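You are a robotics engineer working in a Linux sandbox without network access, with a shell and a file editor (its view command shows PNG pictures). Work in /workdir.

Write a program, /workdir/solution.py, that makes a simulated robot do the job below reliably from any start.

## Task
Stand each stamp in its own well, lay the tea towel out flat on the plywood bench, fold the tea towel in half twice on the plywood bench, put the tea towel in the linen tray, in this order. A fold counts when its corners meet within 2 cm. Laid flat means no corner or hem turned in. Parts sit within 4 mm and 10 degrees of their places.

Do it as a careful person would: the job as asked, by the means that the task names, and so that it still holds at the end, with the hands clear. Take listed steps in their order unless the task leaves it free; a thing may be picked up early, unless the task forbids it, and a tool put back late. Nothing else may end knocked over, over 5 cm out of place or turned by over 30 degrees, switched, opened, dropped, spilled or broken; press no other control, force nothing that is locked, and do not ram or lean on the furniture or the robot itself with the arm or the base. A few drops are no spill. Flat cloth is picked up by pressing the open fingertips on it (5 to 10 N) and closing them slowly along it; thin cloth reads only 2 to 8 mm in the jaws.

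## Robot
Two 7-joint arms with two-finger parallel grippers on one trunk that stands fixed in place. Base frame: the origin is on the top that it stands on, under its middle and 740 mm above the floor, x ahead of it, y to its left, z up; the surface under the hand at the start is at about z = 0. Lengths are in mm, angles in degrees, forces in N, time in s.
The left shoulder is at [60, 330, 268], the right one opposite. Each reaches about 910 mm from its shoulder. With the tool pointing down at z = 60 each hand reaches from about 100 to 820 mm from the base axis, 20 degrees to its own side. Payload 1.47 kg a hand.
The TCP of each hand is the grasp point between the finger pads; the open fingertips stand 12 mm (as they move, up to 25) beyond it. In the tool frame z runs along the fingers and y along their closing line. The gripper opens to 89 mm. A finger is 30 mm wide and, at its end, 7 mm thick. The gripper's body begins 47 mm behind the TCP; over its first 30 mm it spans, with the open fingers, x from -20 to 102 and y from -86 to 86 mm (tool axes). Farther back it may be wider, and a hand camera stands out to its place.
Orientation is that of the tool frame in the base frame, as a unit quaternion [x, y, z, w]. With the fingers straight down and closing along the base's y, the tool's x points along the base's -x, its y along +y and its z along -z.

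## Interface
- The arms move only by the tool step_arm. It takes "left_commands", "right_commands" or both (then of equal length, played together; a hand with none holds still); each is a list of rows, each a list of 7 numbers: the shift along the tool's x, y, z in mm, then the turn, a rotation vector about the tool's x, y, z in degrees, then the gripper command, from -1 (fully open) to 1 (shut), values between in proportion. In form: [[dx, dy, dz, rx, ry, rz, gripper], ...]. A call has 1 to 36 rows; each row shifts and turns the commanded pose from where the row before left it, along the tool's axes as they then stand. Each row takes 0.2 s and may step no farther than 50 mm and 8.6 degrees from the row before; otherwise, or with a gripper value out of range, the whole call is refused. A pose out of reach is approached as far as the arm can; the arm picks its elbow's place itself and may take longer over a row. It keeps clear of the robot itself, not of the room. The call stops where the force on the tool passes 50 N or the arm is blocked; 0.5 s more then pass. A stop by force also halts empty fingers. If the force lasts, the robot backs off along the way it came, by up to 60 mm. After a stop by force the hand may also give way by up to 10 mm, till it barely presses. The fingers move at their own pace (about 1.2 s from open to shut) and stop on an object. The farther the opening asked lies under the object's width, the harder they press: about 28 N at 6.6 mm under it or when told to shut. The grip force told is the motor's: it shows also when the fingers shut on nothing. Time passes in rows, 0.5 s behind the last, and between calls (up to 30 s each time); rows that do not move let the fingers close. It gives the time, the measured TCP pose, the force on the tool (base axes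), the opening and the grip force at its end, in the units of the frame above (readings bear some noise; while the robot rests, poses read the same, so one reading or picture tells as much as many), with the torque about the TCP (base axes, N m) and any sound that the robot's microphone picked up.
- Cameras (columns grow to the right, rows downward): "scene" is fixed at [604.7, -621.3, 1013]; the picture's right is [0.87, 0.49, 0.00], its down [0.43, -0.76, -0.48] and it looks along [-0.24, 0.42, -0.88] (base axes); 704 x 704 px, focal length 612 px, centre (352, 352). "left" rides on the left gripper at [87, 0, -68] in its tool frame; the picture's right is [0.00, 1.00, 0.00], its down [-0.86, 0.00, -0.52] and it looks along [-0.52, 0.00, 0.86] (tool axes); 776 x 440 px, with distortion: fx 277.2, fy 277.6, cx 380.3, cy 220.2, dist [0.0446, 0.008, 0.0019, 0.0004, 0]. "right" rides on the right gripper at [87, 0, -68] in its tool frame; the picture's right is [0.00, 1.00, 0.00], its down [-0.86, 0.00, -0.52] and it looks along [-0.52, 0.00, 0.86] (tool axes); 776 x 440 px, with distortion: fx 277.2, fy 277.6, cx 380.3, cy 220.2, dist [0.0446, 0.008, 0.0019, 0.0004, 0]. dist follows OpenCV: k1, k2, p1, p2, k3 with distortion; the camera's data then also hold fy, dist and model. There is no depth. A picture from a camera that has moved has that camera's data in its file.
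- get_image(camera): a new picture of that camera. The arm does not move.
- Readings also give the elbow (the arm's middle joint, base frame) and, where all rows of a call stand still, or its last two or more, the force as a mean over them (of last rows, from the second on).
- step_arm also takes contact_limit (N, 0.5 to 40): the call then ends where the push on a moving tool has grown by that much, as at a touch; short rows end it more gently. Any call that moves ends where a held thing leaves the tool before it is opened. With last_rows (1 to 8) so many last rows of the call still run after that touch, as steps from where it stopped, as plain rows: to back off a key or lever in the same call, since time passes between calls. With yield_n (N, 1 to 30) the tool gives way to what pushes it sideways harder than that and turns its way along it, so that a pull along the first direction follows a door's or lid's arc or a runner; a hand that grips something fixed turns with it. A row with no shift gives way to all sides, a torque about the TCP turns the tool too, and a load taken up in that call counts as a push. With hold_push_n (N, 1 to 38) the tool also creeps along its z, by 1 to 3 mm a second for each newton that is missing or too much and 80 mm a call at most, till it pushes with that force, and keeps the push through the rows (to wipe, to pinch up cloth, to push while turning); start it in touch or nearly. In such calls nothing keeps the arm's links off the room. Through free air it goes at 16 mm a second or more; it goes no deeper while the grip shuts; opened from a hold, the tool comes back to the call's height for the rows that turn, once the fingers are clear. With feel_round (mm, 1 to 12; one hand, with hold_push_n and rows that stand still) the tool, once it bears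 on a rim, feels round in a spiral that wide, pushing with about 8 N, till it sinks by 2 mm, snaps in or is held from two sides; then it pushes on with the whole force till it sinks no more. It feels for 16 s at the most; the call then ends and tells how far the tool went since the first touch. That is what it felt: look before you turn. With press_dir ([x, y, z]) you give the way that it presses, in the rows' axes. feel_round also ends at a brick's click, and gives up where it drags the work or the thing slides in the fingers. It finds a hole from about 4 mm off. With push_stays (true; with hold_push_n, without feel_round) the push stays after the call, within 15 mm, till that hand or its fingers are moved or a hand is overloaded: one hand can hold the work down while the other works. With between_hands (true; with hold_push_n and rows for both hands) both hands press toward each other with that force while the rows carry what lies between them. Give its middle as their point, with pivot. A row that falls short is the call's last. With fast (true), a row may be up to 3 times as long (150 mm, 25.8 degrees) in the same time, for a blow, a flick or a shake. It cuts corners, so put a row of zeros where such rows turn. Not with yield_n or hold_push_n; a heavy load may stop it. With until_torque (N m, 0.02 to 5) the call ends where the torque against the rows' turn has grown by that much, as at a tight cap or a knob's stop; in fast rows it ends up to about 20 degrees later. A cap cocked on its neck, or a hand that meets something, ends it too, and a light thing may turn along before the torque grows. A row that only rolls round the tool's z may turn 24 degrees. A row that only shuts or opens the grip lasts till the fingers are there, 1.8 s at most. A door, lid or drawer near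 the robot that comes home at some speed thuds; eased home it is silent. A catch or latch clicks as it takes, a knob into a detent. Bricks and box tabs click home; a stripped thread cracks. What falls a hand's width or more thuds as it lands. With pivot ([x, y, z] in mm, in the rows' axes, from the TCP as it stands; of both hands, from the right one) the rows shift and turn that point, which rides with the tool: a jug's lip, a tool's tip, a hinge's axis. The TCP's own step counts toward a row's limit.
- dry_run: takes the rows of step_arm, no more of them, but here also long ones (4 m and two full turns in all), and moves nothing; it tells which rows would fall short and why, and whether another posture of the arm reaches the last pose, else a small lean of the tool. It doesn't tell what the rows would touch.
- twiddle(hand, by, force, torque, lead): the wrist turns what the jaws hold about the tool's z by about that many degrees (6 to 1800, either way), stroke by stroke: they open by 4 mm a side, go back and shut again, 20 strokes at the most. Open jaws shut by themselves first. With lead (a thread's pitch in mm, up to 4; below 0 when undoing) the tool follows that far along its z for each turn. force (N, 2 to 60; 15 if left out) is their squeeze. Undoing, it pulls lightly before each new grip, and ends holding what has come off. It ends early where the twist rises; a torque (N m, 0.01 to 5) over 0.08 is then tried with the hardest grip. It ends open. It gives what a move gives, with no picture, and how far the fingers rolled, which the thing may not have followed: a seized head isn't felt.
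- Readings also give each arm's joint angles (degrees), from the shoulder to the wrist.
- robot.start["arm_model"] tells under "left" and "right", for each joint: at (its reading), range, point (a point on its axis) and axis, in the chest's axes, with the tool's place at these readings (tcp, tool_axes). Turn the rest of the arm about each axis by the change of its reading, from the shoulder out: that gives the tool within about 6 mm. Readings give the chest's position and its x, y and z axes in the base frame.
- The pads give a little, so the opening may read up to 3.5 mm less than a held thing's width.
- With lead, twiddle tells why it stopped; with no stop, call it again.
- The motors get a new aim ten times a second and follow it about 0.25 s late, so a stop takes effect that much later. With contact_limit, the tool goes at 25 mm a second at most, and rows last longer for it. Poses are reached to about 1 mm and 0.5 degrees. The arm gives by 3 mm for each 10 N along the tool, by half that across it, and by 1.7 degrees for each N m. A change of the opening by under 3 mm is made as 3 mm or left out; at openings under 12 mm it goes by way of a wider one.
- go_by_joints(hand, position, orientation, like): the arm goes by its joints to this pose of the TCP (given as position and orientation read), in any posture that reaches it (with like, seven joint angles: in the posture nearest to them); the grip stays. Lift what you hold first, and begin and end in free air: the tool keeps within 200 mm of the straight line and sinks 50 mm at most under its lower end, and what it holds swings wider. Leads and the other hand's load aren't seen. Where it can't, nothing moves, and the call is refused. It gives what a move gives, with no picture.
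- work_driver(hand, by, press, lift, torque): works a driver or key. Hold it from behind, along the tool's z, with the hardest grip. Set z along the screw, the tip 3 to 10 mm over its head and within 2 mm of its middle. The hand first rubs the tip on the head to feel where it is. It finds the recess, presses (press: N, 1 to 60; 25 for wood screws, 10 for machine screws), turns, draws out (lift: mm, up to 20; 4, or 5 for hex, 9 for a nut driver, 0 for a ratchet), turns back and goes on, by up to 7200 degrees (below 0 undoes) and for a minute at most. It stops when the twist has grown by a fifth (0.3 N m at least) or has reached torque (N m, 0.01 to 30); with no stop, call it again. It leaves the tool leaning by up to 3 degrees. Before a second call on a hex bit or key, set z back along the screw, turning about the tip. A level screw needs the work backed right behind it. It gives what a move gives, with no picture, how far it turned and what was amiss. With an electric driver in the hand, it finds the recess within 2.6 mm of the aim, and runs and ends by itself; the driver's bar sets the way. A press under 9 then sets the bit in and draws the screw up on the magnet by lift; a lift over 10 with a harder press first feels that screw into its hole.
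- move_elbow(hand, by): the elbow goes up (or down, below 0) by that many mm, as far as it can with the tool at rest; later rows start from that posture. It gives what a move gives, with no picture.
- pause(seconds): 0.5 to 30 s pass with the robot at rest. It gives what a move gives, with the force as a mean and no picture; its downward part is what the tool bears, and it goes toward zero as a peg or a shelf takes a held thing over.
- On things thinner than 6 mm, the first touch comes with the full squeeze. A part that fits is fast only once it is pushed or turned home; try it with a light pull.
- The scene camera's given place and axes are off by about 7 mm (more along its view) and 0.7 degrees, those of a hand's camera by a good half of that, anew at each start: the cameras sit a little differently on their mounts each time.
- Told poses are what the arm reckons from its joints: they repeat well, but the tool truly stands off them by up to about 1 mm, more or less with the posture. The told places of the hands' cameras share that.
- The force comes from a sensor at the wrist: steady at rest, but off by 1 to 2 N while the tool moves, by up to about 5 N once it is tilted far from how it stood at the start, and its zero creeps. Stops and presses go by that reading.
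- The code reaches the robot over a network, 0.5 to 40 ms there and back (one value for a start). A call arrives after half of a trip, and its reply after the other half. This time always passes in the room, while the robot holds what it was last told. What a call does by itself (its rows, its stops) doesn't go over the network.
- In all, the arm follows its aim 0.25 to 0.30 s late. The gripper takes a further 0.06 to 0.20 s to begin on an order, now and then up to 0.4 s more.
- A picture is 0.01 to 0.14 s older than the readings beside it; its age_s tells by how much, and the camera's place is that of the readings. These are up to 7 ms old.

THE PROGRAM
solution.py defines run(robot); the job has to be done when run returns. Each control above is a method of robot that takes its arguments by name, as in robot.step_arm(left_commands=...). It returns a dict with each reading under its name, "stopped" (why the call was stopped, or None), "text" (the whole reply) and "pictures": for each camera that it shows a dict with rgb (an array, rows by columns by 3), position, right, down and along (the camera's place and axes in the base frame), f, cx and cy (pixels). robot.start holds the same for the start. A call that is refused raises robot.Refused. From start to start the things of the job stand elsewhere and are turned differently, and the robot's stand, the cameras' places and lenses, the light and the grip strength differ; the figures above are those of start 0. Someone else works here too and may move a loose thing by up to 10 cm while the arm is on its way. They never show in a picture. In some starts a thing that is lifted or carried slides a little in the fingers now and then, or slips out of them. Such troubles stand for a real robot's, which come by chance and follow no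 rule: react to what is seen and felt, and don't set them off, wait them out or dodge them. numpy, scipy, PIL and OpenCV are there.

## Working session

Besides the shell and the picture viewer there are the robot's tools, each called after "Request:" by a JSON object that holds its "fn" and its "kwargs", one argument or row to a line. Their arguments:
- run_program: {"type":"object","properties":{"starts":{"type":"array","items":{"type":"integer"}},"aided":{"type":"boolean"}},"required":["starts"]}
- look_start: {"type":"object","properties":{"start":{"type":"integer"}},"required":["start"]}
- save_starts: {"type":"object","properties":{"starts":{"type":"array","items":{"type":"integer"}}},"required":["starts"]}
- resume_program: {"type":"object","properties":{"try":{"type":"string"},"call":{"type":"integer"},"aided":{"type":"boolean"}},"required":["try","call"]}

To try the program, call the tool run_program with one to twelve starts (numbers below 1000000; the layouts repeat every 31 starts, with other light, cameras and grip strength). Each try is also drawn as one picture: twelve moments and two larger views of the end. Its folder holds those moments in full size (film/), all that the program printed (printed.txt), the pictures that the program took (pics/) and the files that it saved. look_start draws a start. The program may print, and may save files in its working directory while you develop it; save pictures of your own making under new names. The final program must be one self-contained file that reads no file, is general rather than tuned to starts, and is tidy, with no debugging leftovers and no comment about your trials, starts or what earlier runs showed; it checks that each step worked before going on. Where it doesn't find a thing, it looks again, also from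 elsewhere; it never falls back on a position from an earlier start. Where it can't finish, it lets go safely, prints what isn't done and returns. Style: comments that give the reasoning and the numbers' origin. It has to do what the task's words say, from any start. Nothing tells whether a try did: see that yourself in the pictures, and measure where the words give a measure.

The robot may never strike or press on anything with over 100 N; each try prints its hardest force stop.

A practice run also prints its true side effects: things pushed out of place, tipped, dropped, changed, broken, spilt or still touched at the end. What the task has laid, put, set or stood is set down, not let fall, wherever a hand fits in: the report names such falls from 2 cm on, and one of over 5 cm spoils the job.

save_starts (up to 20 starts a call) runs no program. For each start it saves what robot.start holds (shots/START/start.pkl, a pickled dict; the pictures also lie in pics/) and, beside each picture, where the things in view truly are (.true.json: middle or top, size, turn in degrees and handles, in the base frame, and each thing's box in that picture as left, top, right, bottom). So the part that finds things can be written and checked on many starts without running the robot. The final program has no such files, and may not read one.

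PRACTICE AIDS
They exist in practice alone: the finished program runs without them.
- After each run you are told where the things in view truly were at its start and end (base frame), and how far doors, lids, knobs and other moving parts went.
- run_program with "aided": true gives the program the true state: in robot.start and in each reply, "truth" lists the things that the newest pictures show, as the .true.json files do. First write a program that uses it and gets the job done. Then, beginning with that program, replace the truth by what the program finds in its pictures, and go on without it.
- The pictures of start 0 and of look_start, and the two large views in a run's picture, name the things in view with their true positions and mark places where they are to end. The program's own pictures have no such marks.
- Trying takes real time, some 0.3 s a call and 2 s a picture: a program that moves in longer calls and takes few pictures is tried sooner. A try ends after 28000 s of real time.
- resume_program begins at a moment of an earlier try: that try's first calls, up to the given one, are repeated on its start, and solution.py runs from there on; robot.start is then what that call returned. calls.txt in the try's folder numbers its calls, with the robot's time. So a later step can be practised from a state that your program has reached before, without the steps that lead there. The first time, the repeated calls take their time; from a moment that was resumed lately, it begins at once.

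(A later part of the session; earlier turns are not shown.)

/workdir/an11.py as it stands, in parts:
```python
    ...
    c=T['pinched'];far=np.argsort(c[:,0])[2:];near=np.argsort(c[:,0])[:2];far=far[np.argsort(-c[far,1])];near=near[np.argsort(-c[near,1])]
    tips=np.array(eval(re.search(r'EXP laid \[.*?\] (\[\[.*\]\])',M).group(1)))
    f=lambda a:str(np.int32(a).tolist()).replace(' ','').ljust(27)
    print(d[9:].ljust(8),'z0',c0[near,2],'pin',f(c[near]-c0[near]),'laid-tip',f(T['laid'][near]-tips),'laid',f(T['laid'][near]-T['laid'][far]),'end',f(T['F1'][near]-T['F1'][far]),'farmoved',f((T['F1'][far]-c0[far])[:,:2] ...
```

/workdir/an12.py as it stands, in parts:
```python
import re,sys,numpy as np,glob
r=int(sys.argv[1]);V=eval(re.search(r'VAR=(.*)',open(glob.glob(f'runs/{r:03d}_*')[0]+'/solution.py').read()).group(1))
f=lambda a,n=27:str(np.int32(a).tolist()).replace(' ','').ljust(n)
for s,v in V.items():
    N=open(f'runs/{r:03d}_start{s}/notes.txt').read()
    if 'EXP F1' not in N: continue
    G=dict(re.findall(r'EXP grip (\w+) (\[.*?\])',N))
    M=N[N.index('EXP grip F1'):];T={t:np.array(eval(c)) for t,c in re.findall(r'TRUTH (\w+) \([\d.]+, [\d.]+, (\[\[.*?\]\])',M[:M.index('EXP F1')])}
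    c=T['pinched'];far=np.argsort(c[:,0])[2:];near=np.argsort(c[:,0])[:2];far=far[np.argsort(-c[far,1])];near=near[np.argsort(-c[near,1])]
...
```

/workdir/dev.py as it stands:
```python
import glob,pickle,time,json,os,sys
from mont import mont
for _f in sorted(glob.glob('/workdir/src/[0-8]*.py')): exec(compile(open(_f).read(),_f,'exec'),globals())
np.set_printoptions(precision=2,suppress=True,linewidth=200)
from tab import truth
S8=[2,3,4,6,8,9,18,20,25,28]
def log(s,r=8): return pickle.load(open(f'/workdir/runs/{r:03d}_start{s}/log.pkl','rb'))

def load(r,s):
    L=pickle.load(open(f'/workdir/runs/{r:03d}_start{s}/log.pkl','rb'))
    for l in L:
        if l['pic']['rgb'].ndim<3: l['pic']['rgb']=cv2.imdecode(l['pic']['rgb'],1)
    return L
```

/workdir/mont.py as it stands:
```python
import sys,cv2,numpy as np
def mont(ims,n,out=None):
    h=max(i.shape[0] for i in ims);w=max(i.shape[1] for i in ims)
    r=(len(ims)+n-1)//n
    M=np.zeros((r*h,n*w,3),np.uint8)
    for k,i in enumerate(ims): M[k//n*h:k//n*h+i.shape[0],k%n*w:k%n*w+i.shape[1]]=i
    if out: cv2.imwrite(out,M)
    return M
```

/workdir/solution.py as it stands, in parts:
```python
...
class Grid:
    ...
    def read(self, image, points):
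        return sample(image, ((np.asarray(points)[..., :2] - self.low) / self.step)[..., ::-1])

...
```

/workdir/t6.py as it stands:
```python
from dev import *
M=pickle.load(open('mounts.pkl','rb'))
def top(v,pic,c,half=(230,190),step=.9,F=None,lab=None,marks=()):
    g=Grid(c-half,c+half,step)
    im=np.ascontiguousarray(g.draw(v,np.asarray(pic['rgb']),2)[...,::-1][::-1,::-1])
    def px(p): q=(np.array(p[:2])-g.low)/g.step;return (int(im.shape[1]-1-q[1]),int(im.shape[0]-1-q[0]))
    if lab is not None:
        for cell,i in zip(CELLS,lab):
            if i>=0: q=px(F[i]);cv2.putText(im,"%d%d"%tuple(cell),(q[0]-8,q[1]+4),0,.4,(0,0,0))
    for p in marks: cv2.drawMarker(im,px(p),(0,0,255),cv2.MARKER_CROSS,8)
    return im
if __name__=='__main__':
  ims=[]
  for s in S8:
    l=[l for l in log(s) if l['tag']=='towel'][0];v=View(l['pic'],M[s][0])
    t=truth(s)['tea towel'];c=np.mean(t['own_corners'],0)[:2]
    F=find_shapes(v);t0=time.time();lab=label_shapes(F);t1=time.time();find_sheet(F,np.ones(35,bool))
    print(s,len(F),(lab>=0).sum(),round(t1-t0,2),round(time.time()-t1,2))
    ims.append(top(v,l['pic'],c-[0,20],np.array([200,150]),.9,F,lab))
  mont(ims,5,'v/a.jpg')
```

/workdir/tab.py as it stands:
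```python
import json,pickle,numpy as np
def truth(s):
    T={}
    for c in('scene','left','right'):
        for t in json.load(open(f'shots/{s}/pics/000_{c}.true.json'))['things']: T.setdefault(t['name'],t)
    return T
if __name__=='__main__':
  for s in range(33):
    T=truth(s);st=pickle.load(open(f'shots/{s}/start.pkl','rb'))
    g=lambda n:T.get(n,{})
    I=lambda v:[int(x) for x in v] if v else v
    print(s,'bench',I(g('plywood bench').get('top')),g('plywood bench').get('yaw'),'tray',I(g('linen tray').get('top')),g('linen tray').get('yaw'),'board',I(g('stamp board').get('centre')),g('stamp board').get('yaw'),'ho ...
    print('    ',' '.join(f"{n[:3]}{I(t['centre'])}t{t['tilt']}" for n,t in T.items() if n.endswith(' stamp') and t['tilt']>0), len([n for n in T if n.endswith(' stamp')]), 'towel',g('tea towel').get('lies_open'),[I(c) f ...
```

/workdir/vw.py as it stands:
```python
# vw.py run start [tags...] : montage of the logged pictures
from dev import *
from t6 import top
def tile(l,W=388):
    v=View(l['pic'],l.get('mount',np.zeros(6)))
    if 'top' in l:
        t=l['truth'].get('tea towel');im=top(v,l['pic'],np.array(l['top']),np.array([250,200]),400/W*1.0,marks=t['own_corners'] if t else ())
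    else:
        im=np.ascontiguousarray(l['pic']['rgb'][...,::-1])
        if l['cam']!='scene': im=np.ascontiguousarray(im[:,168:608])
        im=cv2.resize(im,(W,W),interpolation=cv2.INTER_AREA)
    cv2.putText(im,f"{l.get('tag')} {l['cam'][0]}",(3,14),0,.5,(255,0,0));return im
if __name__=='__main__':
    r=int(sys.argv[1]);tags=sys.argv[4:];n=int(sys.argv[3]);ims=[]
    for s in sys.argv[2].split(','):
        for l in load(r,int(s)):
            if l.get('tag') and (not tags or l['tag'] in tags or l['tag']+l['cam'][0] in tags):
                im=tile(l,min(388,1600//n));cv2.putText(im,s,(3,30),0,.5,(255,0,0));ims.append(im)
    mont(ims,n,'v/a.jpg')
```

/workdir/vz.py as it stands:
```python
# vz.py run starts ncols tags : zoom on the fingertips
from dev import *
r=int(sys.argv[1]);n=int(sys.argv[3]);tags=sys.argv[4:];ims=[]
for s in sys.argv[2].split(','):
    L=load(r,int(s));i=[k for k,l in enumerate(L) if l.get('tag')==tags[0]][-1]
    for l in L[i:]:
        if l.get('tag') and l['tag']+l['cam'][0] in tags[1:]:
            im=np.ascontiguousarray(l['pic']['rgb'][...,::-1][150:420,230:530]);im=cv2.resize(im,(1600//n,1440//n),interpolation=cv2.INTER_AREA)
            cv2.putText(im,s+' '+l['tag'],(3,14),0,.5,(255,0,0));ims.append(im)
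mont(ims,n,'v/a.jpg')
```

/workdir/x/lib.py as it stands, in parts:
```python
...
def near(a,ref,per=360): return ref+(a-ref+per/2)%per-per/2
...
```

Request:
{"fn": "run_program", "kwargs": {
  "starts": [0,1,5,18,22,26,30,31,32,36,49,57],
  "aided": true
}}

```text
start 0: the program ran to its end; ended at 288 s after 143 calls; force stops 0; side effects: none; picture: runs/023_start0/film.png
truly, at the start (base frame, mm): round stamp middle [555.0, 492.0, 13.0], turned -3.0 degrees; square stamp middle [431.0, 268.0, 35.0], turned 16.0 degrees; triangle stamp middle [526.0, 335.0, 35.0], turned 90.0 degrees; hexagon stamp middle [458.0, 161.0, 26.0], turned 83.0 degrees; oblong stamp middle [484.0, 322.0, 35.0], turned 167.0 degrees; oval stamp middle [491.0, 250.0, 35.0], turned -142.0 degrees; diamond stamp middle [548.0, 260.0, 35.0], turned 2.0 degrees; pentagon stamp middle [474.0, 449.0, 26.0], turned -82.0 degrees; tea towel middle [419.0, -66.0, 10.0], its own corners [[573.0, -75.0, 1.0], [534.0, 15.0, 29.0], [273.0, -16.0, 1.0], [298.0, -122.0, 1.0]], 41% lying open; plywood bench top [186.0, -40.0, 0.0], turned 90.0 degrees; linen tray top [386.0, -426.0, 4.0], turned 111.0 degrees; stamp board middle [406.0, 305.0, 5.0], turned 90.0 degrees; stamp holder middle [336.0, 305.0, 18.0], turned 90.0 degrees
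truly, at the end (base frame, mm): round stamp middle [555.0, 492.0, 13.0], turned -3.0 degrees; square stamp middle [431.0, 268.0, 35.0], turned 16.0 degrees; triangle stamp middle [526.0, 335.0, 35.0], turned 90.0 degrees; oblong stamp middle [484.0, 322.0, 35.0], turned 167.0 degrees; oval stamp middle [491.0, 250.0, 35.0], turned -142.0 degrees; diamond stamp middle [548.0, 260.0, 35.0], turned 2.0 degrees; pentagon stamp middle [474.0, 449.0, 26.0], turned -82.0 degrees; tea towel middle [478.0, -73.0, 4.0], its own corners [[598.0, -199.0, 1.0], [549.0, -231.0, 1.0], [585.0, 79.0, 1.0], [575.0, 73.0, 5.0]], 47% lying open; linen tray top [386.0, -426.0, 4.0], turned 111.0 degrees; linen tray middle [386.0, -426.0, 13.0], turned 111.0 degrees
EXP flat [428, 423, 308, 308, 537, 514] [ 1 15 16  2]
EXP F1 [217 334] [5, 8]
EXP try (42, 3, 10) [2.3, 4.0] [[-5, -49, -48], [24, -11, -13]] before [-5 -2]
EXP try (50, 0, 10) [4.9, 11.2] [[8, -17, -45], [38, -19, -7]] before [-23 -19]
EXP try (56, 4, 12) [0.0, 0.0] [[20, -70, -48], [60, -55, -45]] before [-44 -20]
EXP try (36, 0, 12) [2.0, 2.9] [[9, -54, -48], [54, -21, 4]] before [-38 -19]
EXP trouble two layers not held

start 1: the program ran to its end; ended at 324 s after 152 calls; force stops 0; side effects: none; picture: runs/023_start1/film.png
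truly, at the start (base frame, mm): round stamp middle [518.0, 496.0, 26.0], turned 115.0 degrees; square stamp middle [490.0, 279.0, 35.0], turned 107.0 degrees; triangle stamp middle [576.0, 385.0, 35.0], turned 90.0 degrees; hexagon stamp middle [581.0, 265.0, 35.0], turned 90.0 degrees; oblong stamp middle [505.0, 363.0, 35.0], turned 14.0 degrees; oval stamp middle [557.0, 205.0, 26.0], turned -67.0 degrees; diamond stamp middle [581.0, 325.0, 35.0], turned 90.0 degrees; pentagon stamp middle [483.0, 435.0, 35.0], turned -127.0 degrees; tea towel middle [384.0, 16.0, 12.0], its own corners [[527.0, 66.0, 1.0], [458.0, 139.0, 35.0], [224.0, 19.0, 1.0], [292.0, -79.0, 1.0]], 40% lying open; plywood bench top [236.0, 10.0, 0.0], turned 90.0 degrees; linen tray top [459.0, -359.0, 4.0], turned 115.0 degrees; stamp holder middle [386.0, 355.0, 18.0], turned 90.0 degrees; stamp board middle [456.0, 355.0, 5.0], turned 90.0 degrees
truly, at the end (base frame, mm): round stamp middle [518.0, 496.0, 26.0], turned 115.0 degrees; square stamp middle [490.0, 279.0, 35.0], turned 107.0 degrees; triangle stamp middle [576.0, 385.0, 35.0], turned 90.0 degrees; hexagon stamp middle [581.0, 265.0, 35.0], turned 90.0 degrees; oblong stamp middle [505.0, 363.0, 35.0], turned 14.0 degrees; oval stamp middle [557.0, 205.0, 26.0], turned -67.0 degrees; diamond stamp middle [581.0, 325.0, 35.0], turned 90.0 degrees; pentagon stamp middle [483.0, 435.0, 35.0], turned -127.0 degrees; tea towel middle [465.0, -381.0, 11.0], its own corners [[319.0, -352.0, 5.0], [344.0, -345.0, 16.0], [395.0, -451.0, 10.0], [357.0, -393.0, 10.0]], 27% lying open; plywood bench top [236.0, 10.0, 0.0], turned 90.0 degrees; linen tray top [459.0, -359.0, 4.0], turned 115.0 degrees; stamp holder middle [386.0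, 355.0, 18.0], turned 90.0 degrees; stamp board middle [456.0, 355.0, 5.0], turned 90.0 degrees; linen tray middle [459.0, -359.0, 13.0], turned 115.0 degrees
EXP flat [424, 425, 306, 306, 539, 506] [ 2 16 17  1]
EXP F1 [217 330] [9, 12]
EXP try (50, 0, 10) [11.6, 4.0] [[10, -66, -49], [20, -5, -18]] before [10 -6]
EXP try (56, 4, 12) [3.6, 5.3] [[36, -41, -20], [26, -16, -7]] before [ -2 -31]
EXP F2 [164 219] [24, 60, 56, 116, 116, 57]
EXP T [28, 69, 56, 117, 124, 50]

start 5: the program ran to its end; ended at 312 s after 157 calls; force stops 0; side effects: none; picture: runs/023_start5/film.png
truly, at the start (base frame, mm): round stamp middle [561.0, 356.0, 35.0], turned 11.0 degrees; square stamp middle [461.0, 275.0, 35.0], turned 90.0 degrees; triangle stamp middle [439.0, 337.0, 35.0], turned -145.0 degrees; hexagon stamp middle [531.0, 215.0, 35.0], turned 90.0 degrees; oblong stamp middle [443.0, 382.0, 35.0], turned -92.0 degrees; oval stamp middle [483.0, 209.0, 35.0], turned -147.0 degrees; diamond stamp middle [531.0, 275.0, 35.0], turned 90.0 degrees; pentagon stamp middle [413.0, 486.0, 11.0], turned 14.0 degrees; tea towel middle [413.0, -81.0, 12.0], its own corners [[562.0, -60.0, 1.0], [517.0, 16.0, 30.0], [260.0, -38.0, 1.0], [300.0, -143.0, 1.0]], 42% lying open; linen tray top [386.0, -414.0, 4.0], turned 78.0 degrees; stamp board middle [406.0, 305.0, 5.0], turned 90.0 degrees; stamp holder middle [336.0, 305.0, 18.0], turned 90.0 degrees; linen tray middle [386.0, -414.0, 13.0], turned 78.0 degrees
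truly, at the end (base frame, mm): round stamp middle [561.0, 356.0, 35.0], turned 11.0 degrees; square stamp middle [461.0, 275.0, 35.0], turned 90.0 degrees; triangle stamp middle [439.0, 337.0, 35.0], turned -145.0 degrees; hexagon stamp middle [531.0, 215.0, 35.0], turned 90.0 degrees; oblong stamp middle [443.0, 382.0, 35.0], turned -92.0 degrees; oval stamp middle [483.0, 209.0, 35.0], turned -147.0 degrees; diamond stamp middle [531.0, 275.0, 35.0], turned 90.0 degrees; pentagon stamp middle [413.0, 486.0, 11.0], turned 14.0 degrees; tea towel middle [485.0, -102.0, 4.0], its own corners [[602.0, 38.0, 4.0], [577.0, 50.0, 1.0], [583.0, -257.0, 1.0], [585.0, -177.0, 3.0]], 48% lying open; plywood bench top [186.0, -40.0, 0.0], turned 90.0 degrees; linen tray top [386.0, -414.0, 4.0], turned 78.0 degrees; linen tray middle [386.0, -414.0, 13.0], turned 78.0 degrees
EXP flat [419, 437, 309, 308, 549, 505] [ 7 15  1  1]
EXP F1 [220 333] [8, 9]
EXP try (56, 4, 12) [12.0, 3.1] [[1, -61, -48], [19, -8, -19]] before [ 9 -1]
EXP try (36, 0, 12) [2.4, 4.3] [[9, -64, -49], [28, -9, -16]] before [ -5 -27]
EXP try (46, 0, 7) [2.9, 4.8] [[11, -67, -47], [32, -8, -20]] before [-11 -25]
EXP try (64, 4, 10) [4.1, 0.0] [[35, -69, -48], [34, -5, -10]] before [-12 -32]
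EXP trouble two layers not held

start 18: the program ran to its end; ended at 223 s after 97 calls; force stops 0; side effects: none; picture: runs/023_start18/film.png
truly, at the start (base frame, mm): round stamp middle [497.0, 478.0, 35.0], turned -24.0 degrees; square stamp middle [417.0, 257.0, 35.0], turned -81.0 degrees; triangle stamp middle [476.0, 385.0, 35.0], turned 90.0 degrees; hexagon stamp middle [497.0, 199.0, 26.0], turned 132.0 degrees; oblong stamp middle [406.0, 374.0, 35.0], turned 170.0 degrees; oval stamp middle [397.0, 210.0, 26.0], turned 91.0 degrees; diamond stamp middle [476.0, 287.0, 35.0], turned -119.0 degrees; pentagon stamp middle [409.0, 447.0, 35.0], turned 90.0 degrees; tea towel middle [305.0, -7.0, 13.0], its own corners [[455.0, -4.0, 1.0], [418.0, 79.0, 29.0], [155.0, 42.0, 1.0], [188.0, -67.0, 1.0]], 40% lying open; plywood bench top [136.0, 10.0, 0.0], turned 90.0 degrees; linen tray top [315.0, -377.0, 4.0], turned 101.0 degrees; stamp holder middle [286.0, 355.0, 18.0], turned 90.0 degrees; stamp board middle [356.0, 355.0, 5.0], turned 90.0 degrees
truly, at the end (base frame, mm): round stamp middle [497.0, 478.0, 35.0], turned -24.0 degrees; square stamp middle [417.0, 257.0, 35.0], turned -81.0 degrees; triangle stamp middle [476.0, 385.0, 35.0], turned 90.0 degrees; hexagon stamp middle [497.0, 199.0, 26.0], turned 132.0 degrees; oblong stamp middle [406.0, 374.0, 35.0], turned 170.0 degrees; oval stamp middle [397.0, 210.0, 26.0], turned 91.0 degrees; diamond stamp middle [476.0, 287.0, 35.0], turned -119.0 degrees; pentagon stamp middle [409.0, 447.0, 35.0], turned 90.0 degrees; tea towel middle [440.0, -11.0, 3.0], its own corners [[541.0, -137.0, 11.0], [546.0, -166.0, 1.0], [558.0, 143.0, 0.0], [539.0, 126.0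, 13.0]], 52% lying open; plywood bench top [136.0, 10.0, 0.0], turned 90.0 degrees; linen tray top [315.0, -377.0, 4.0], turned 101.0 degrees; linen tray middle [315.0, -377.0, 13.0], turned 101.0 degrees
EXP flat [426, 421, 306, 307, 536, 509] [ 1 16 18  9]
EXP F1 [225 333] [14, 26]
EXP trouble stopped in row 4 (right hand): the held thing left the tool; the commanded pose

start 22: the program ran to its end; ended at 292 s after 149 calls; force stops 0; side effects: none; picture: runs/023_start22/film.png
truly, at the start (base frame, mm): round stamp middle [581.0, 445.0, 35.0], turned 90.0 degrees; square stamp middle [516.0, 307.0, 35.0], turned -120.0 degrees; triangle stamp middle [576.0, 385.0, 35.0], turned 90.0 degrees; hexagon stamp middle [581.0, 265.0, 35.0], turned 90.0 degrees; oblong stamp middle [484.0, 420.0, 35.0], turned 46.0 degrees; oval stamp middle [545.0, 204.0, 11.0], turned -47.0 degrees; diamond stamp middle [589.0, 200.0, 26.0], turned -133.0 degrees; pentagon stamp middle [508.0, 543.0, 11.0], turned 2.0 degrees; tea towel middle [377.0, -24.0, 10.0], its own corners [[529.0, -21.0, 1.0], [486.0, 59.0, 30.0], [228.0, 20.0, 1.0], [261.0, -89.0, 1.0]], 42% lying open; linen tray top [410.0, -373.0, 4.0], turned 80.0 degrees; stamp holder middle [386.0, 355.0, 18.0], turned 90.0 degrees; stamp board middle [456.0, 355.0, 5.0], turned 90.0 degrees
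truly, at the end (base frame, mm): round stamp middle [581.0, 445.0, 35.0], turned 90.0 degrees; square stamp middle [516.0, 307.0, 35.0], turned -120.0 degrees; triangle stamp middle [576.0, 385.0, 35.0], turned 90.0 degrees; hexagon stamp middle [581.0, 265.0, 35.0], turned 90.0 degrees; oblong stamp middle [484.0, 420.0, 35.0], turned 46.0 degrees; oval stamp middle [545.0, 204.0, 11.0], turned -47.0 degrees; diamond stamp middle [589.0, 200.0, 26.0], turned -133.0 degrees; pentagon stamp middle [508.0, 543.0, 11.0], turned 2.0 degrees; tea towel middle [491.0, -113.0, 5.0], its own corners [[597.0, 25.0, 4.0], [594.0, 36.0, 1.0], [596.0, -260.0, 2.0], [568.0, -246.0, 4.0]], 48% lying open; plywood bench top [236.0, 10.0, 0.0], turned 90.0 degrees; linen tray top [410.0, -373.0, 4.0], turned 80.0 degrees; linen tray middle [410.0, -373.0, 13.0], turned 80.0 degrees
EXP flat [429, 433, 310, 306, 546, 512] [ 5 16  8  1]
EXP F1 [227 334] [8, 32]
EXP try (46, 0, 7) [3.2, 2.8] [[43, -61, -42], [22, -2, -18]] before [32 -6]
EXP try (64, 4, 10) [3.2, 3.6] [[42, -23, -48], [22, -6, -14]] before [ 22 -22]
EXP try (42, 3, 10) [2.8, 3.6] [[35, -72, -42], [17, -12, -29]] before [ 24 -20]
EXP try (50, 0, 10) [3.6, 4.3] [[42, -15, -36], [13, -7, -15]] before [ 25 -14]
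EXP trouble two layers not held

start 26: the program ran to its end; ended at 300 s after 145 calls; force stops 0; side effects: none; picture: runs/023_start26/film.png
truly, at the start (base frame, mm): round stamp middle [558.0, 509.0, 13.0], turned 35.0 degrees; square stamp middle [424.0, 255.0, 35.0], turned -14.0 degrees; triangle stamp middle [552.0, 355.0, 35.0], turned 91.0 degrees; hexagon stamp middle [531.0, 215.0, 35.0], turned 90.0 degrees; oblong stamp middle [431.0, 322.0, 35.0], turned 4.0 degrees; oval stamp middle [451.0, 208.0, 35.0], turned 92.0 degrees; diamond stamp middle [544.0, 151.0, 26.0], turned -143.0 degrees; pentagon stamp middle [452.0, 379.0, 35.0], turned -146.0 degrees; tea towel middle [377.0, -91.0, 10.0], its own corners [[528.0, -85.0, 1.0], [484.0, -12.0, 29.0], [226.0, -45.0, 1.0], [260.0, -155.0, 1.0]], 42% lying open; plywood bench top [186.0, -40.0, 0.0], turned 90.0 degrees; linen tray top [357.0, -434.0, 4.0], turned 97.0 degrees; stamp board middle [406.0, 305.0, 5.0], turned 90.0 degrees; stamp holder middle [336.0, 305.0, 18.0], turned 90.0 degrees
truly, at the end (base frame, mm): round stamp middle [558.0, 509.0, 13.0], turned 35.0 degrees; square stamp middle [424.0, 255.0, 35.0], turned -14.0 degrees; triangle stamp middle [552.0, 355.0, 35.0], turned 91.0 degrees; hexagon stamp middle [531.0, 215.0, 35.0], turned 90.0 degrees; oblong stamp middle [431.0, 322.0, 35.0], turned 4.0 degrees; oval stamp middle [451.0, 208.0, 35.0], turned 92.0 degrees; diamond stamp middle [544.0, 151.0, 26.0], turned -143.0 degrees; pentagon stamp middle [452.0, 379.0, 35.0], turned -146.0 degrees; tea towel middle [490.0, -136.0, 5.0], its own corners [[597.0, 5.0, 2.0], [594.0, 5.0, 1.0], [588.0, -289.0, 1.0], [574.0, -245.0,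 5.0]], 46% lying open; linen tray top [357.0, -434.0, 4.0], turned 97.0 degrees; linen tray middle [357.0, -434.0, 13.0], turned 97.0 degrees
EXP flat [422, 425, 310, 310, 541, 508] [ 2 16 17  1]
EXP F1 [217 333] [7, 25]
EXP try (64, 4, 10) [0.0, 0.0] [[46, -61, -49], [27, -54, -45]] before [24 -7]
EXP try (42, 3, 10) [2.8, 3.9] [[26, -75, -49], [26, 0, 10]] before [ 20 -28]
EXP try (50, 0, 10) [3.2, 3.2] [[27, -61, -49], [21, -16, -22]] before [  9 -53]
EXP try (56, 4, 12) [3.2, 3.9] [[24, -63, -49], [10, -20, -22]] before [  6 -48]
EXP trouble two layers not held

start 30: the program ran to its end; ended at 213 s after 94 calls; force stops 0; side effects: none; picture: runs/023_start30/film.png
truly, at the start (base frame, mm): round stamp middle [549.0, 384.0, 35.0], turned 105.0 degrees; square stamp middle [478.0, 261.0, 35.0], turned -155.0 degrees; triangle stamp middle [576.0, 335.0, 35.0], turned 90.0 degrees; hexagon stamp middle [546.0, 115.0, 13.0], turned -14.0 degrees; oblong stamp middle [513.0, 323.0, 35.0], turned -170.0 degrees; oval stamp middle [471.0, 164.0, 26.0], turned 77.0 degrees; diamond stamp middle [579.0, 251.0, 35.0], turned 57.0 degrees; pentagon stamp middle [491.0, 381.0, 35.0], turned 63.0 degrees; tea towel middle [392.0, -80.0, 11.0], its own corners [[541.0, -60.0, 1.0], [494.0, 16.0, 29.0], [239.0, -47.0, 1.0], [283.0, -151.0, 1.0]], 42% lying open; plywood bench top [236.0, -40.0, 0.0], turned 90.0 degrees; linen tray top [447.0, -416.0, 4.0], turned 101.0 degrees; stamp holder middle [386.0, 305.0, 18.0], turned 90.0 degrees; stamp board middle [456.0, 305.0, 5.0], turned 90.0 degrees
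truly, at the end (base frame, mm): round stamp middle [549.0, 384.0, 35.0], turned 105.0 degrees; square stamp middle [478.0, 261.0, 35.0], turned -155.0 degrees; triangle stamp middle [576.0, 335.0, 35.0], turned 90.0 degrees; hexagon stamp middle [532.0, 122.0, 13.0], turned -61.0 degrees; oblong stamp middle [513.0, 323.0, 35.0], turned -170.0 degrees; oval stamp middle [471.0, 164.0, 26.0], turned 77.0 degrees; diamond stamp middle [579.0, 251.0, 35.0], turned 57.0 degrees; pentagon stamp middle [491.0, 381.0, 35.0], turned 63.0 degrees; tea towel middle [472.0, -121.0, 4.0], its own corners [[580.0, 34.0, 3.0], [584.0, 30.0, 1.0], [575.0, -282.0, 1.0], [522.0, -270.0, 3.0]], 52% lying open; plywood bench top [236.0, -40.0, 0.0], turned 90.0 degrees; linen tray top [447.0, -416.0, 4.0], turned 101.0 degrees; linen tray middle [447.0, -416.0, 13.0], turned 101.0 degrees
EXP flat [421, 437, 308, 305, 549, 504] [ 1 16  1  1]
EXP F1 [219 333] [6, 54]
EXP trouble the left arm fell short

start 31: the program ran to its end; ended at 220 s after 100 calls; force stops 0; side effects: none; picture: runs/023_start31/film.png
truly, at the start (base frame, mm): round stamp middle [555.0, 492.0, 13.0], turned -3.0 degrees; square stamp middle [431.0, 268.0, 35.0], turned 16.0 degrees; triangle stamp middle [526.0, 335.0, 35.0], turned 90.0 degrees; hexagon stamp middle [458.0, 161.0, 26.0], turned 83.0 degrees; oblong stamp middle [484.0, 322.0, 35.0], turned 167.0 degrees; oval stamp middle [491.0, 250.0, 35.0], turned -142.0 degrees; diamond stamp middle [548.0, 260.0, 35.0], turned 2.0 degrees; pentagon stamp middle [474.0, 450.0, 26.0], turned -82.0 degrees; tea towel middle [419.0, -66.0, 10.0], its own corners [[573.0, -75.0, 1.0], [534.0, 15.0, 29.0], [273.0, -15.0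, 1.0], [298.0, -122.0, 1.0]], 41% lying open; plywood bench top [186.0, -40.0, 0.0], turned 90.0 degrees; linen tray top [386.0, -426.0, 4.0], turned 111.0 degrees; stamp board middle [406.0, 305.0, 5.0], turned 90.0 degrees; stamp holder middle [336.0, 305.0, 18.0], turned 90.0 degrees
truly, at the end (base frame, mm): round stamp middle [555.0, 492.0, 13.0], turned -3.0 degrees; square stamp middle [431.0, 268.0, 35.0], turned 16.0 degrees; triangle stamp middle [526.0, 335.0, 35.0], turned 90.0 degrees; hexagon stamp middle [458.0, 161.0, 26.0], turned 83.0 degrees; oblong stamp middle [484.0, 322.0, 35.0], turned 167.0 degrees; oval stamp middle [491.0, 250.0, 35.0], turned -142.0 degrees; diamond stamp middle [548.0, 260.0, 35.0], turned 2.0 degrees; pentagon stamp middle [474.0, 450.0, 26.0], turned -82.0 degrees; tea towel middle [379.0, -18.0, 6.0], its own corners [[335.0, -171.0, 2.0], [354.0, -187.0, 1.0], [551.0, 53.0, 1.0], [524.0, 55.0, 12.0]], 43% lying open; plywood bench top [186.0, -40.0, 0.0], turned 90.0 degrees; linen tray top [386.0, -426.0, 4.0], turned 111.0 degrees; stamp holder middle [336.0, 305.0, 18.0], turned 90.0 degrees; stamp board middle [406.0, 305.0, 5.0], turned 90.0 degrees; linen tray middle [386.0, -426.0, 13.0], turned 111.0 degrees
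EXP flat [425, 423, 305, 311, 538, 509] [ 1 16 16 10]
EXP F1 [216 334] [31, 25]
EXP trouble the left arm fell short

start 32: the program ran to its end; ended at 311 s after 151 calls; force stops 0; side effects: none; picture: runs/023_start32/film.png
truly, at the start (base frame, mm): round stamp middle [518.0, 496.0, 26.0], turned 115.0 degrees; square stamp middle [490.0, 279.0, 35.0], turned 107.0 degrees; triangle stamp middle [576.0, 385.0, 35.0], turned 90.0 degrees; hexagon stamp middle [581.0, 265.0, 35.0], turned 90.0 degrees; oblong stamp middle [505.0, 363.0, 35.0], turned 14.0 degrees; oval stamp middle [557.0, 205.0, 26.0], turned -67.0 degrees; diamond stamp middle [581.0, 325.0, 35.0], turned 90.0 degrees; pentagon stamp middle [483.0, 435.0, 35.0], turned -127.0 degrees; tea towel middle [384.0, 16.0, 12.0], its own corners [[527.0, 66.0, 1.0], [458.0, 139.0, 35.0], [224.0, 19.0, 1.0], [292.0, -79.0, 1.0]], 40% lying open; plywood bench top [236.0, 10.0, 0.0], turned 90.0 degrees; linen tray top [459.0, -359.0, 4.0], turned 115.0 degrees; stamp holder middle [386.0, 355.0, 18.0], turned 90.0 degrees; stamp board middle [456.0, 355.0, 5.0], turned 90.0 degrees; linen tray middle [459.0, -359.0, 13.0], turned 115.0 degrees
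truly, at the end (base frame, mm): round stamp middle [518.0, 496.0, 26.0], turned 115.0 degrees; square stamp middle [490.0, 279.0, 35.0], turned 107.0 degrees; triangle stamp middle [576.0, 385.0, 35.0], turned 90.0 degrees; hexagon stamp middle [581.0, 265.0, 35.0], turned 90.0 degrees; oblong stamp middle [505.0, 363.0, 35.0], turned 14.0 degrees; oval stamp middle [557.0, 205.0, 26.0], turned -67.0 degrees; diamond stamp middle [581.0, 325.0, 35.0], turned 90.0 degrees; pentagon stamp middle [483.0, 435.0, 35.0], turned -127.0 degrees; tea towel middle [498.0, -68.0, 5.0], its own corners [[637.0, 51.0, 7.0], [611.0, 71.0, 1.0], [559.0, -210.0, 22.0], [573.0, -209.0, 12.0]], 46% lying open; plywood bench top [236.0, 10.0, 0.0], turned 90.0 degrees; linen tray top [459.0, -359.0, 4.0], turned 115.0 degrees; linen tray middle [459.0, -359.0, 13.0], turned 115.0 degrees
EXP flat [424, 427, 307, 307, 541, 507] [ 1 16 15  1]
EXP F1 [217 332] [12, 4]
EXP try (56, 4, 12) [4.8, 12.4] [[22, -4, -32], [20, -6, -28]] before [ 3 -2]
EXP try (36, 0, 12) [2.1, 4.4] [[7, -58, -49], [20, -31, -11]] before [-1  2]
EXP try (46, 0, 7) [10.8, 4.4] [[9, -44, -47], [31, -11, -20]] before [-9 -9]
EXP try (64, 4, 10) [4.4, 3.9] [[19, -22, -39], [32, -17, -23]] before [-18 -14]
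EXP trouble two layers not held

start 36: the program ran to its end; ended at 271 s after 129 calls; force stops 1, the hardest at 50 N; side effects: none; picture: runs/023_start36/film.png
truly, at the start (base frame, mm): round stamp middle [561.0, 356.0, 35.0], turned 11.0 degrees; square stamp middle [461.0, 275.0, 35.0], turned 90.0 degrees; triangle stamp middle [439.0, 337.0, 35.0], turned -145.0 degrees; hexagon stamp middle [531.0, 215.0, 35.0], turned 90.0 degrees; oblong stamp middle [443.0, 382.0, 35.0], turned -92.0 degrees; oval stamp middle [483.0, 209.0, 35.0], turned -147.0 degrees; diamond stamp middle [531.0, 275.0, 35.0], turned 90.0 degrees; pentagon stamp middle [413.0, 486.0, 11.0], turned 14.0 degrees; tea towel middle [413.0, -81.0, 12.0], its own corners [[562.0, -60.0, 1.0], [517.0, 16.0, 30.0], [260.0, -38.0, 1.0], [300.0, -143.0, 1.0]], 42% lying open; plywood bench top [186.0, -40.0, 0.0], turned 90.0 degrees; linen tray top [386.0, -414.0, 4.0], turned 78.0 degrees; stamp holder middle [336.0, 305.0, 18.0], turned 90.0 degrees; stamp board middle [406.0, 305.0, 5.0], turned 90.0 degrees
truly, at the end (base frame, mm): round stamp middle [561.0, 356.0, 35.0], turned 11.0 degrees; square stamp middle [461.0, 275.0, 35.0], turned 90.0 degrees; triangle stamp middle [439.0, 337.0, 35.0], turned -145.0 degrees; hexagon stamp middle [531.0, 215.0, 35.0], turned 90.0 degrees; oblong stamp middle [443.0, 382.0, 35.0], turned -92.0 degrees; oval stamp middle [483.0, 209.0, 35.0], turned -147.0 degrees; diamond stamp middle [531.0, 275.0, 35.0], turned 90.0 degrees; pentagon stamp middle [413.0, 486.0, 11.0], turned 14.0 degrees; tea towel middle [490.0, -74.0, 5.0], its own corners [[620.0, 36.0, 3.0], [602.0, 63.0, 1.0], [586.0, -180.0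, 1.0], [582.0, -176.0, 3.0]], 43% lying open; plywood bench top [186.0, -40.0, 0.0], turned 90.0 degrees; linen tray top [386.0, -414.0, 4.0], turned 78.0 degrees; linen tray middle [386.0, -414.0, 13.0], turned 78.0 degrees
EXP flat [421, 427, 307, 308, 541, 506] [ 8 16 16  1]
EXP F1 [217 331] [14, 17]
EXP try (36, 0, 12) [2.1, 3.7] [[16, -61, -48], [22, -8, -42]] before [16 -6]
EXP try (46, 0, 7) [6.9, 3.9] [[22, -55, -47], [20, -22, -38]] before [  3 -49]
EXP trouble stopped in row 6 (right hand): the force on the tool passed its limit at 50 N (t

start 49: the program ran to its end; ended at 293 s after 142 calls; force stops 1, the hardest at 50 N; side effects: none; picture: runs/023_start49/film.png
truly, at the start (base frame, mm): round stamp middle [497.0, 478.0, 35.0], turned -24.0 degrees; square stamp middle [417.0, 257.0, 35.0], turned -81.0 degrees; triangle stamp middle [476.0, 385.0, 35.0], turned 90.0 degrees; hexagon stamp middle [497.0, 199.0, 26.0], turned 132.0 degrees; oblong stamp middle [406.0, 374.0, 35.0], turned 170.0 degrees; oval stamp middle [397.0, 210.0, 26.0], turned 91.0 degrees; diamond stamp middle [476.0, 287.0, 35.0], turned -119.0 degrees; pentagon stamp middle [409.0, 447.0, 35.0], turned 90.0 degrees; tea towel middle [305.0, -7.0, 13.0], its own corners [[455.0, -4.0, 1.0], [418.0, 79.0, 29.0], [155.0, 42.0, 1.0], [188.0, -67.0, 1.0]], 40% lying open; linen tray top [315.0, -377.0, 4.0], turned 101.0 degrees; stamp board middle [356.0, 355.0, 5.0], turned 90.0 degrees; stamp holder middle [286.0, 355.0, 18.0], turned 90.0 degrees
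truly, at the end (base frame, mm): round stamp middle [497.0, 478.0, 35.0], turned -24.0 degrees; square stamp middle [417.0, 257.0, 35.0], turned -81.0 degrees; triangle stamp middle [476.0, 385.0, 35.0], turned 90.0 degrees; hexagon stamp middle [497.0, 199.0, 26.0], turned 132.0 degrees; oblong stamp middle [406.0, 374.0, 35.0], turned 170.0 degrees; oval stamp middle [397.0, 210.0, 26.0], turned 91.0 degrees; diamond stamp middle [476.0, 287.0, 35.0], turned -119.0 degrees; pentagon stamp middle [409.0, 447.0, 35.0], turned 90.0 degrees; tea towel middle [415.0, 29.0, 6.0], its own corners [[477.0, 156.0, 1.0], [420.0, 115.0, 9.0], [519.0, 102.0, 6.0], [482.0, 118.0, 1.0]], 27% lying open; linen tray top [315.0, -377.0, 4.0], turned 101.0 degrees; stamp board middle [356.0, 355.0, 5.0], turned 90.0 degrees; stamp holder middle [286.0, 355.0, 18.0], turned 90.0 degrees; linen tray middle [315.0, -377.0, 13.0], turned 101.0 degrees
EXP flat [427, 421, 306, 308, 538, 508] [ 1 16 17 10]
EXP F1 [219 333] [6, 20]
EXP try (46, 0, 7) [2.8, 3.2] [[26, -13, -9], [4, -64, -47]] before [-5 -3]
EXP try (64, 4, 10) [9.5, 4.0] [[40, -15, -15], [16, -1, -48]] before [16 18]
EXP try (42, 3, 10) [3.2, 3.5] [[67, -11, 9], [30, -1, -30]] before [ 39 -18]
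EXP trouble stopped in row 5 (left hand): the force on the tool passed its limit at 50 N (th

start 57: the program ran to its end; ended at 218 s after 93 calls; force stops 1, the hardest at 50 N; side effects: printed towel is still touched; picture: runs/023_start57/film.png
truly, at the start (base frame, mm): round stamp middle [558.0, 509.0, 13.0], turned 35.0 degrees; square stamp middle [424.0, 255.0, 35.0], turned -14.0 degrees; triangle stamp middle [552.0, 355.0, 35.0], turned 91.0 degrees; hexagon stamp middle [531.0, 215.0, 35.0], turned 90.0 degrees; oblong stamp middle [431.0, 322.0, 35.0], turned 4.0 degrees; oval stamp middle [451.0, 208.0, 35.0], turned 92.0 degrees; diamond stamp middle [544.0, 151.0, 26.0], turned -143.0 degrees; pentagon stamp middle [452.0, 379.0, 35.0], turned -146.0 degrees; tea towel middle [377.0, -91.0, 10.0], its own corners [[528.0, -85.0, 1.0], [484.0, -12.0, 29.0], [226.0, -45.0, 1.0], [260.0, -155.0, 1.0]], 42% lying open; plywood bench top [186.0, -40.0, 0.0], turned 90.0 degrees; linen tray top [357.0, -434.0, 4.0], turned 97.0 degrees; stamp holder middle [336.0, 305.0, 18.0], turned 90.0 degrees; stamp board middle [406.0, 305.0, 5.0], turned 90.0 degrees
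truly, at the end (base frame, mm): round stamp middle [558.0, 509.0, 13.0], turned 35.0 degrees; square stamp middle [424.0, 255.0, 35.0], turned -14.0 degrees; triangle stamp middle [552.0, 355.0, 35.0], turned 91.0 degrees; hexagon stamp middle [531.0, 215.0, 35.0], turned 90.0 degrees; oblong stamp middle [431.0, 322.0, 35.0], turned 4.0 degrees; oval stamp middle [451.0, 208.0, 35.0], turned 92.0 degrees; diamond stamp middle [544.0, 151.0, 26.0], turned -143.0 degrees; pentagon stamp middle [452.0, 379.0, 35.0], turned -146.0 degrees; tea towel middle [473.0, -99.0, 6.0], its own corners [[570.0, 51.0, 5.0], [584.0, 54.0, 1.0], [560.0, -257.0, 1.0], [500.0, -245.0, 3.0]], 48% lying open; plywood bench top [186.0, -40.0, 0.0], turned 90.0 degrees; linen tray top [357.0, -434.0, 4.0], turned 97.0 degrees; linen tray middle [357.0, -434.0, 13.0], turned 97.0 degrees
EXP flat [424, 425, 308, 311, 540, 510] [ 6 16 17  1]
EXP F1 [211 336] [14, 61]
EXP trouble stopped in row 3 (right hand): the force on the tool passed its limit at 50 N (t
```

```bash
cd /workdir && cat > an13.py <<'E'
import re,sys,numpy as np,glob
r=int(sys.argv[1]);V=eval(re.search(r'VAR=(.*)',open(glob.glob(f'runs/{r:03d}_*')[0]+'/solution.py').read()).group(1))
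f=lambda a,n=24:str(np.int32(a).tolist()).replace(' ','').ljust(n)
for s,v in V.items():
    N=open(f'runs/{r:03d}_start{s}/notes.txt').read()
    if 'EXP F1' not in N: continue
    G=dict(re.findall(r'EXP grip (\w+) (\[.*?\])',N))
    M=N[N.index('EXP grip F1'):];M=M[:M.index('EXP F1')];T={t:np.array(eval(c)) for t,c in re.findall(r'TRUTH (\w+) \([\d.]+, [\d.]+, (\[\[.*?\]\])',M)}
    c=T['pinched'];far=np.argsort(c[:,0])[2:];near=np.argsort(c[:,0])[:2];far=far[np.argsort(-c[far,1])];near=near[np.argsort(-c[near,1])]
    tips=np.array(eval(re.search(r'EXP laid \[.*?\] (\[\[.*\]\])',M).group(1)))
    print(str(s).ljust(2),v['f1'],G['F1'],'laid-tip',f(T['laid'][far]-tips),'open',f(T['open'][far]-T['open'][near]),'end',f(T['F1'][far]-T['F1'][near]),'Bmoved',f((T['laid'][near]-T['apex'][near])[:,:2],18),f((T['F1'][near]-T['apex'][near])[:,:2],18))
E
python an13.py 23; grep -B3 "force on the tool" runs/023_start{36,49,57}/notes.txt | cut -c1-260 | grep -v EXP| head -20; python vw.py 23 0,22,30,57 4 laidl laidr F1 liftedl && python -c "
import cv2;a=cv2.imread('v/a.jpg');print(a.shape)"
```

```text
0  (9, 36, 0, 8, 0) [3.2, 2.3] laid-tip [[16,18,-2],[14,-21,-3]] open [[-5,-5,3],[3,1,1]]      end [[-5,-5,4],[5,2,0]]      Bmoved [[5,1],[0,0]]      [[9,1],[3,0]]     
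1  (16, 36, 0, 8, 8) [2.6, 2.6] laid-tip [[14,21,-3],[16,-17,-3]] open [[-10,0,1],[-10,4,1]]    end [[-9,-1,3],[-10,6,3]]    Bmoved [[-4,2],[3,1]]     [[4,1],[10,2]]    
5  (9, 44, 0, 8, 14) [3.1, 2.9] laid-tip [[13,19,-3],[14,-18,-3]] open [[2,-6,0],[-8,0,1]]      end [[1,-8,2],[-9,1,2]]      Bmoved [[-9,4],[5,1]]     [[-4,5],[8,1]]    
18 (16, 44, 0, 8, 0) [2.8, 2.8] laid-tip [[15,16,-2],[14,-20,-3]] open [[-17,-5,0],[-14,2,1]]   end [[-23,-7,11],[-14,3,4]]  Bmoved [[4,0],[0,-1]]     [[9,-1],[5,-1]]   
22 (9, 36, 0, 8, 8) [4.3, 2.0] laid-tip [[0,18,-3],[14,-20,-3]]  open [[-14,1,3],[-41,8,4]]    end [[-8,0,4],[-32,6,2]]     Bmoved [[-5,-2],[27,1]]   [[-3,-3],[27,-1]] 
26 (16, 36, 0, 8, 14) [3.9, 3.2] laid-tip [[17,22,-3],[15,-18,-3]] open [[-6,2,1],[-27,7,1]]     end [[-5,2,5],[-24,7,3]]     Bmoved [[-3,0],[21,-1]]   [[5,-2],[25,-1]]  
30 (9, 44, 0, 8, 0) [3.3, 3.3] laid-tip [[13,26,-3],[-8,-7,-4]]  open [[-8,6,1],[-53,11,1]]    end [[-4,4,2],[-53,12,2]]    Bmoved [[0,0],[4,0]]      [[6,-1],[4,0]]    
31 (16, 44, 0, 8, 8) [3.1, 2.7] laid-tip [[16,12,9],[-1,-25,-3]]  open [[-16,-11,1],[-31,-2,1]] end [[-20,-11,11],[-31,-3,2]] Bmoved [[12,0],[-1,-1]]   [[14,0],[7,1]]    
32 (9, 36, 0, 8, 14) [3.7, 2.3] laid-tip [[16,16,-1],[15,-19,-2]] open [[-1,-8,1],[-3,3,3]]     end [[-1,-12,2],[-3,2,2]]    Bmoved [[-5,3],[6,2]]     [[6,2],[10,3]]    
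36 (16, 36, 0, 8, 0) [3.2, 2.8] laid-tip [[16,20,-3],[14,-15,-2]] open [[-11,-3,1],[-16,5,1]]   end [[-9,-9,6],[-16,6,4]]    Bmoved [[-1,2],[5,3]]     [[6,1],[12,2]]    
49 (9, 44, 0, 8, 8) [2.8, 4.0] laid-tip [[15,15,-2],[14,-24,-3]] open [[-12,-7,1],[-7,-2,1]]   end [[-15,-8,11],[-5,-3,3]]  Bmoved [[4,2],[-2,0]]     [[11,0],[3,0]]    
57 (16, 44, 0, 8, 14) [2.7, 2.7] laid-tip [[16,19,-3],[-15,-10,-1]] open [[-12,-2,0],[-62,14,0]]  end [[-14,-3,4],[-60,12,2]]  Bmoved [[-4,0],[-10,3]]   [[1,-1],[-8,1]]   
runs/023_start36/notes.txt-     pic 11 right
runs/023_start36/notes.txt-  TRUTH pinched (0.55, 40.0, [[573, -87, 1], [504, 32, 40], [258, 108, 1], [300, -128, 0]])
runs/023_start36/notes.txt-     t 97.9 #39 l[564.4, 102.8, 347.1, -90.0, 0.0, -0.1] w2.8 F[0.1, 0.5, 0.1] E[174, 264, 534] r[564.1, -152.4, 347.8, -89.9, 0.0, -0.0] w2.8 F[0.0, 0.4, -0.1] E[169, -305, 544] 
runs/023_start36/notes.txt:     t 99.5 #40 l[563.0, 113.9, 344.5, -90.2, -0.4, 0.1] w2.8 F[0.0, -1.7, -0.2] E[169, 269, 537] r[562.7, -161.8, 347.1, -89.7, 0.2, -0.1] w2.8 F[0.0, 2.5, -0.5] E[165, -307, 546] stopped in row 3 (left hand): the force on the tool 
--
runs/023_start36/notes.txt-     pic 35 left
runs/023_start36/notes.txt-  TRUTH lifted (0.4, 63.0, [[616, 39, 1], [601, 64, 1], [576, -173, 1], [574, -140, 10]])
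runs/023_start36/notes.txt:     t 267.9 #126 l[553.8, -129.0, 31.7, -164.0, 0.1, 0.1] w6.9 F[0.0, -0.1, 1.4] E[255, 147, 397] r[378.6, -170.6, 34.4, -163.6, 10.0, 1.9] w3.9 F[-1.3, 2.7, 0.2] E[107, -307, 561] stopped in row 6 (right hand): the force on the too
--
runs/023_start49/notes.txt-     elbow left 59 [156.0, 235.9, 534.1] [125.9, 225.2, 538.9] [-0.5  0.2  0.  -0.  -0.   0.1  0. ] 72.6
runs/023_start49/notes.txt-     elbow right -55 [215.7, -290.0, 517.9] [197.1, -262.2, 523.1] [0.  0.  0.1 0.  0.  0.  0. ] 73.7
runs/023_start49/notes.txt-     t 78.8 #29 l[513.1, 101.8, 347.6, -270.0, 0.0, 0.0] w2.8 F[0.0, -0.1, -0.1] E[131, 291, 554] r[513.2, -150.9, 347.8, -270.0, 0.1, 0.0] w2.8 F[-0.1, -0.1, -0.4] E[118, -308, 559] 
runs/023_start49/notes.txt:     t 80.1 #30 l[511.8, 110.6, 346.3, -269.9, 0.2, 0.0] w2.8 F[0.1, -1.0, -0.3] E[127, 293, 556] r[511.6, -157.4, 347.3, -269.8, 0.2, -0.1] w2.8 F[-0.1, 0.9, -0.2] E[115, -310, 559] stopped in row 3 (left hand): the force on the too
--
runs/023_start49/notes.txt-     elbow right -52 [-30.9, -356.1, 549.9] [-30.9, -356.1, 549.9] [ 1.1 -0.  -0.8  0.2 -0.  -0.1  0. ] 201.9
runs/023_start49/notes.txt-     t 205.3 #87 r[340.5, -122.8, 58.1, -179.9, 10.0, 0.1] w46.0 F[-0.4, 0.0, 0.2] E[68, -308, 564] 
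runs/023_start49/notes.txt-     t 208.9 #88 l[504.1, -120.9, 56.0, -180.0, 0.0, -0.1] w45.5 F[0.1, -0.2, -0.1] E[223, 156, 447] 
runs/023_start49/notes.txt:     t 210.7 #89 l[504.5, -120.4, 34.8, -179.9, 0.0, -0.2] w45.5 F[0.2, -0.2, -0.2] E[227, 154, 439] r[340.6, -123.8, 37.3, -179.7, 9.9, 0.3] w46.0 F[-0.4, 0.1, 0.2] E[94, -301, 562] stopped in row 5 (right hand): the force on the to
--
runs/023_start49/notes.txt-     pic 42 left
(3888, 1556, 3)
```

```bash
cd /workdir && grep -h -B2 "limit at 50" runs/023_start{36,49,57}/notes.txt | grep " t " | cut -c1-250|tail -8; grep -h "limit" runs/023_start57/notes.txt | cut -c1-400 | tail -3; python vz.py 23 0,1,5,22,26,32,36,49 8 F1 pinchedl liftedl && python -c "
import cv2;a=cv2.imread('v/a.jpg');print(a.shape)"; cat > vy.py <<'E'
# first try only
from dev import *
r=int(sys.argv[1]);n=int(sys.argv[3]);tags=sys.argv[4:];ims=[]
for s in sys.argv[2].split(','):
    L=load(r,int(s));i=[k for k,l in enumerate(L) if l.get('tag')==tags[0]][-1]
    for t in tags[1:]:
        for l in L[i:]:
            if l.get('tag') and l['tag']+l['cam'][0]==t:
                im=np.ascontiguousarray(l['pic']['rgb'][...,::-1][150:420,230:530]);im=cv2.resize(im,(1600//n,1440//n),interpolation=cv2.INTER_AREA)
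                cv2.putText(im,s+' '+l['tag'],(3,14),0,.5,(255,0,0));ims.append(im);break
mont(ims,n,'v/a.jpg')
E
python vy.py 23 0,1,5,22,26,32,36,49,18 6 F1 pinchedl liftedl
```

```text
     t 267.9 #126 l[553.8, -129.0, 31.7, -164.0, 0.1, 0.1] w6.9 F[0.0, -0.1, 1.4] E[255, 147, 397] r[378.6, -170.6, 34.4, -163.6, 10.0, 1.9] w3.9 F[-1.3, 2.7, 0.2] E[107, -307, 561] stopped in row 6 (right hand): the force on the tool passed its limi
     t 291.0 #140 l[438.2, 91.0, 57.4, -89.1, 0.7, 0.4] w41.5 F[-4.2, 9.9, 0.5] E[144, 248, 542] r[438.4, -57.4, 60.2, -89.1, 9.7, 0.3] w41.5 F[4.1, -10.0, -0.5] E[161, -273, 542] 
     t 292.5 #141 r[434.3, -49.1, 123.2, -88.6, -0.1, 0.2] w41.5 F[0.8, -1.9, 0.1] E[134, -278, 551] stopped in row 5 (left hand): the force on the tool passed its limit at 50 N (the readings are from after the stop) (hand on the other arm); the comm
     t 216.3 #91 l[481.9, -203.6, 82.9, -178.6, 0.6, 1.5] w63.2 F[-3.6, 3.2, 31.6] E[220, 129, 417] 
     t 217.5 #92 l[480.6, -201.2, 73.7, -178.6, -0.4, 0.9] w63.2 F[0.1, 2.4, 2.9] E[223, 127, 411] stopped in row 3 (right hand): the force on the tool passed its limit at 50 N (the readings are from after the stop) (hand on the other arm); the comma
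     t 217.5 #92 l[480.6, -201.2, 73.7, -178.6, -0.4, 0.9] w63.2 F[0.1, 2.4, 2.9] E[223, 127, 411] stopped in row 3 (right hand): the force on the tool passed its limit at 50 N (the readings are from after the stop) (hand on the other arm); the commanded pose is now the measured one
EXP trouble stopped in row 3 (right hand): the force on the tool passed its limit at 50 N (t
(1260, 1600, 3)
```

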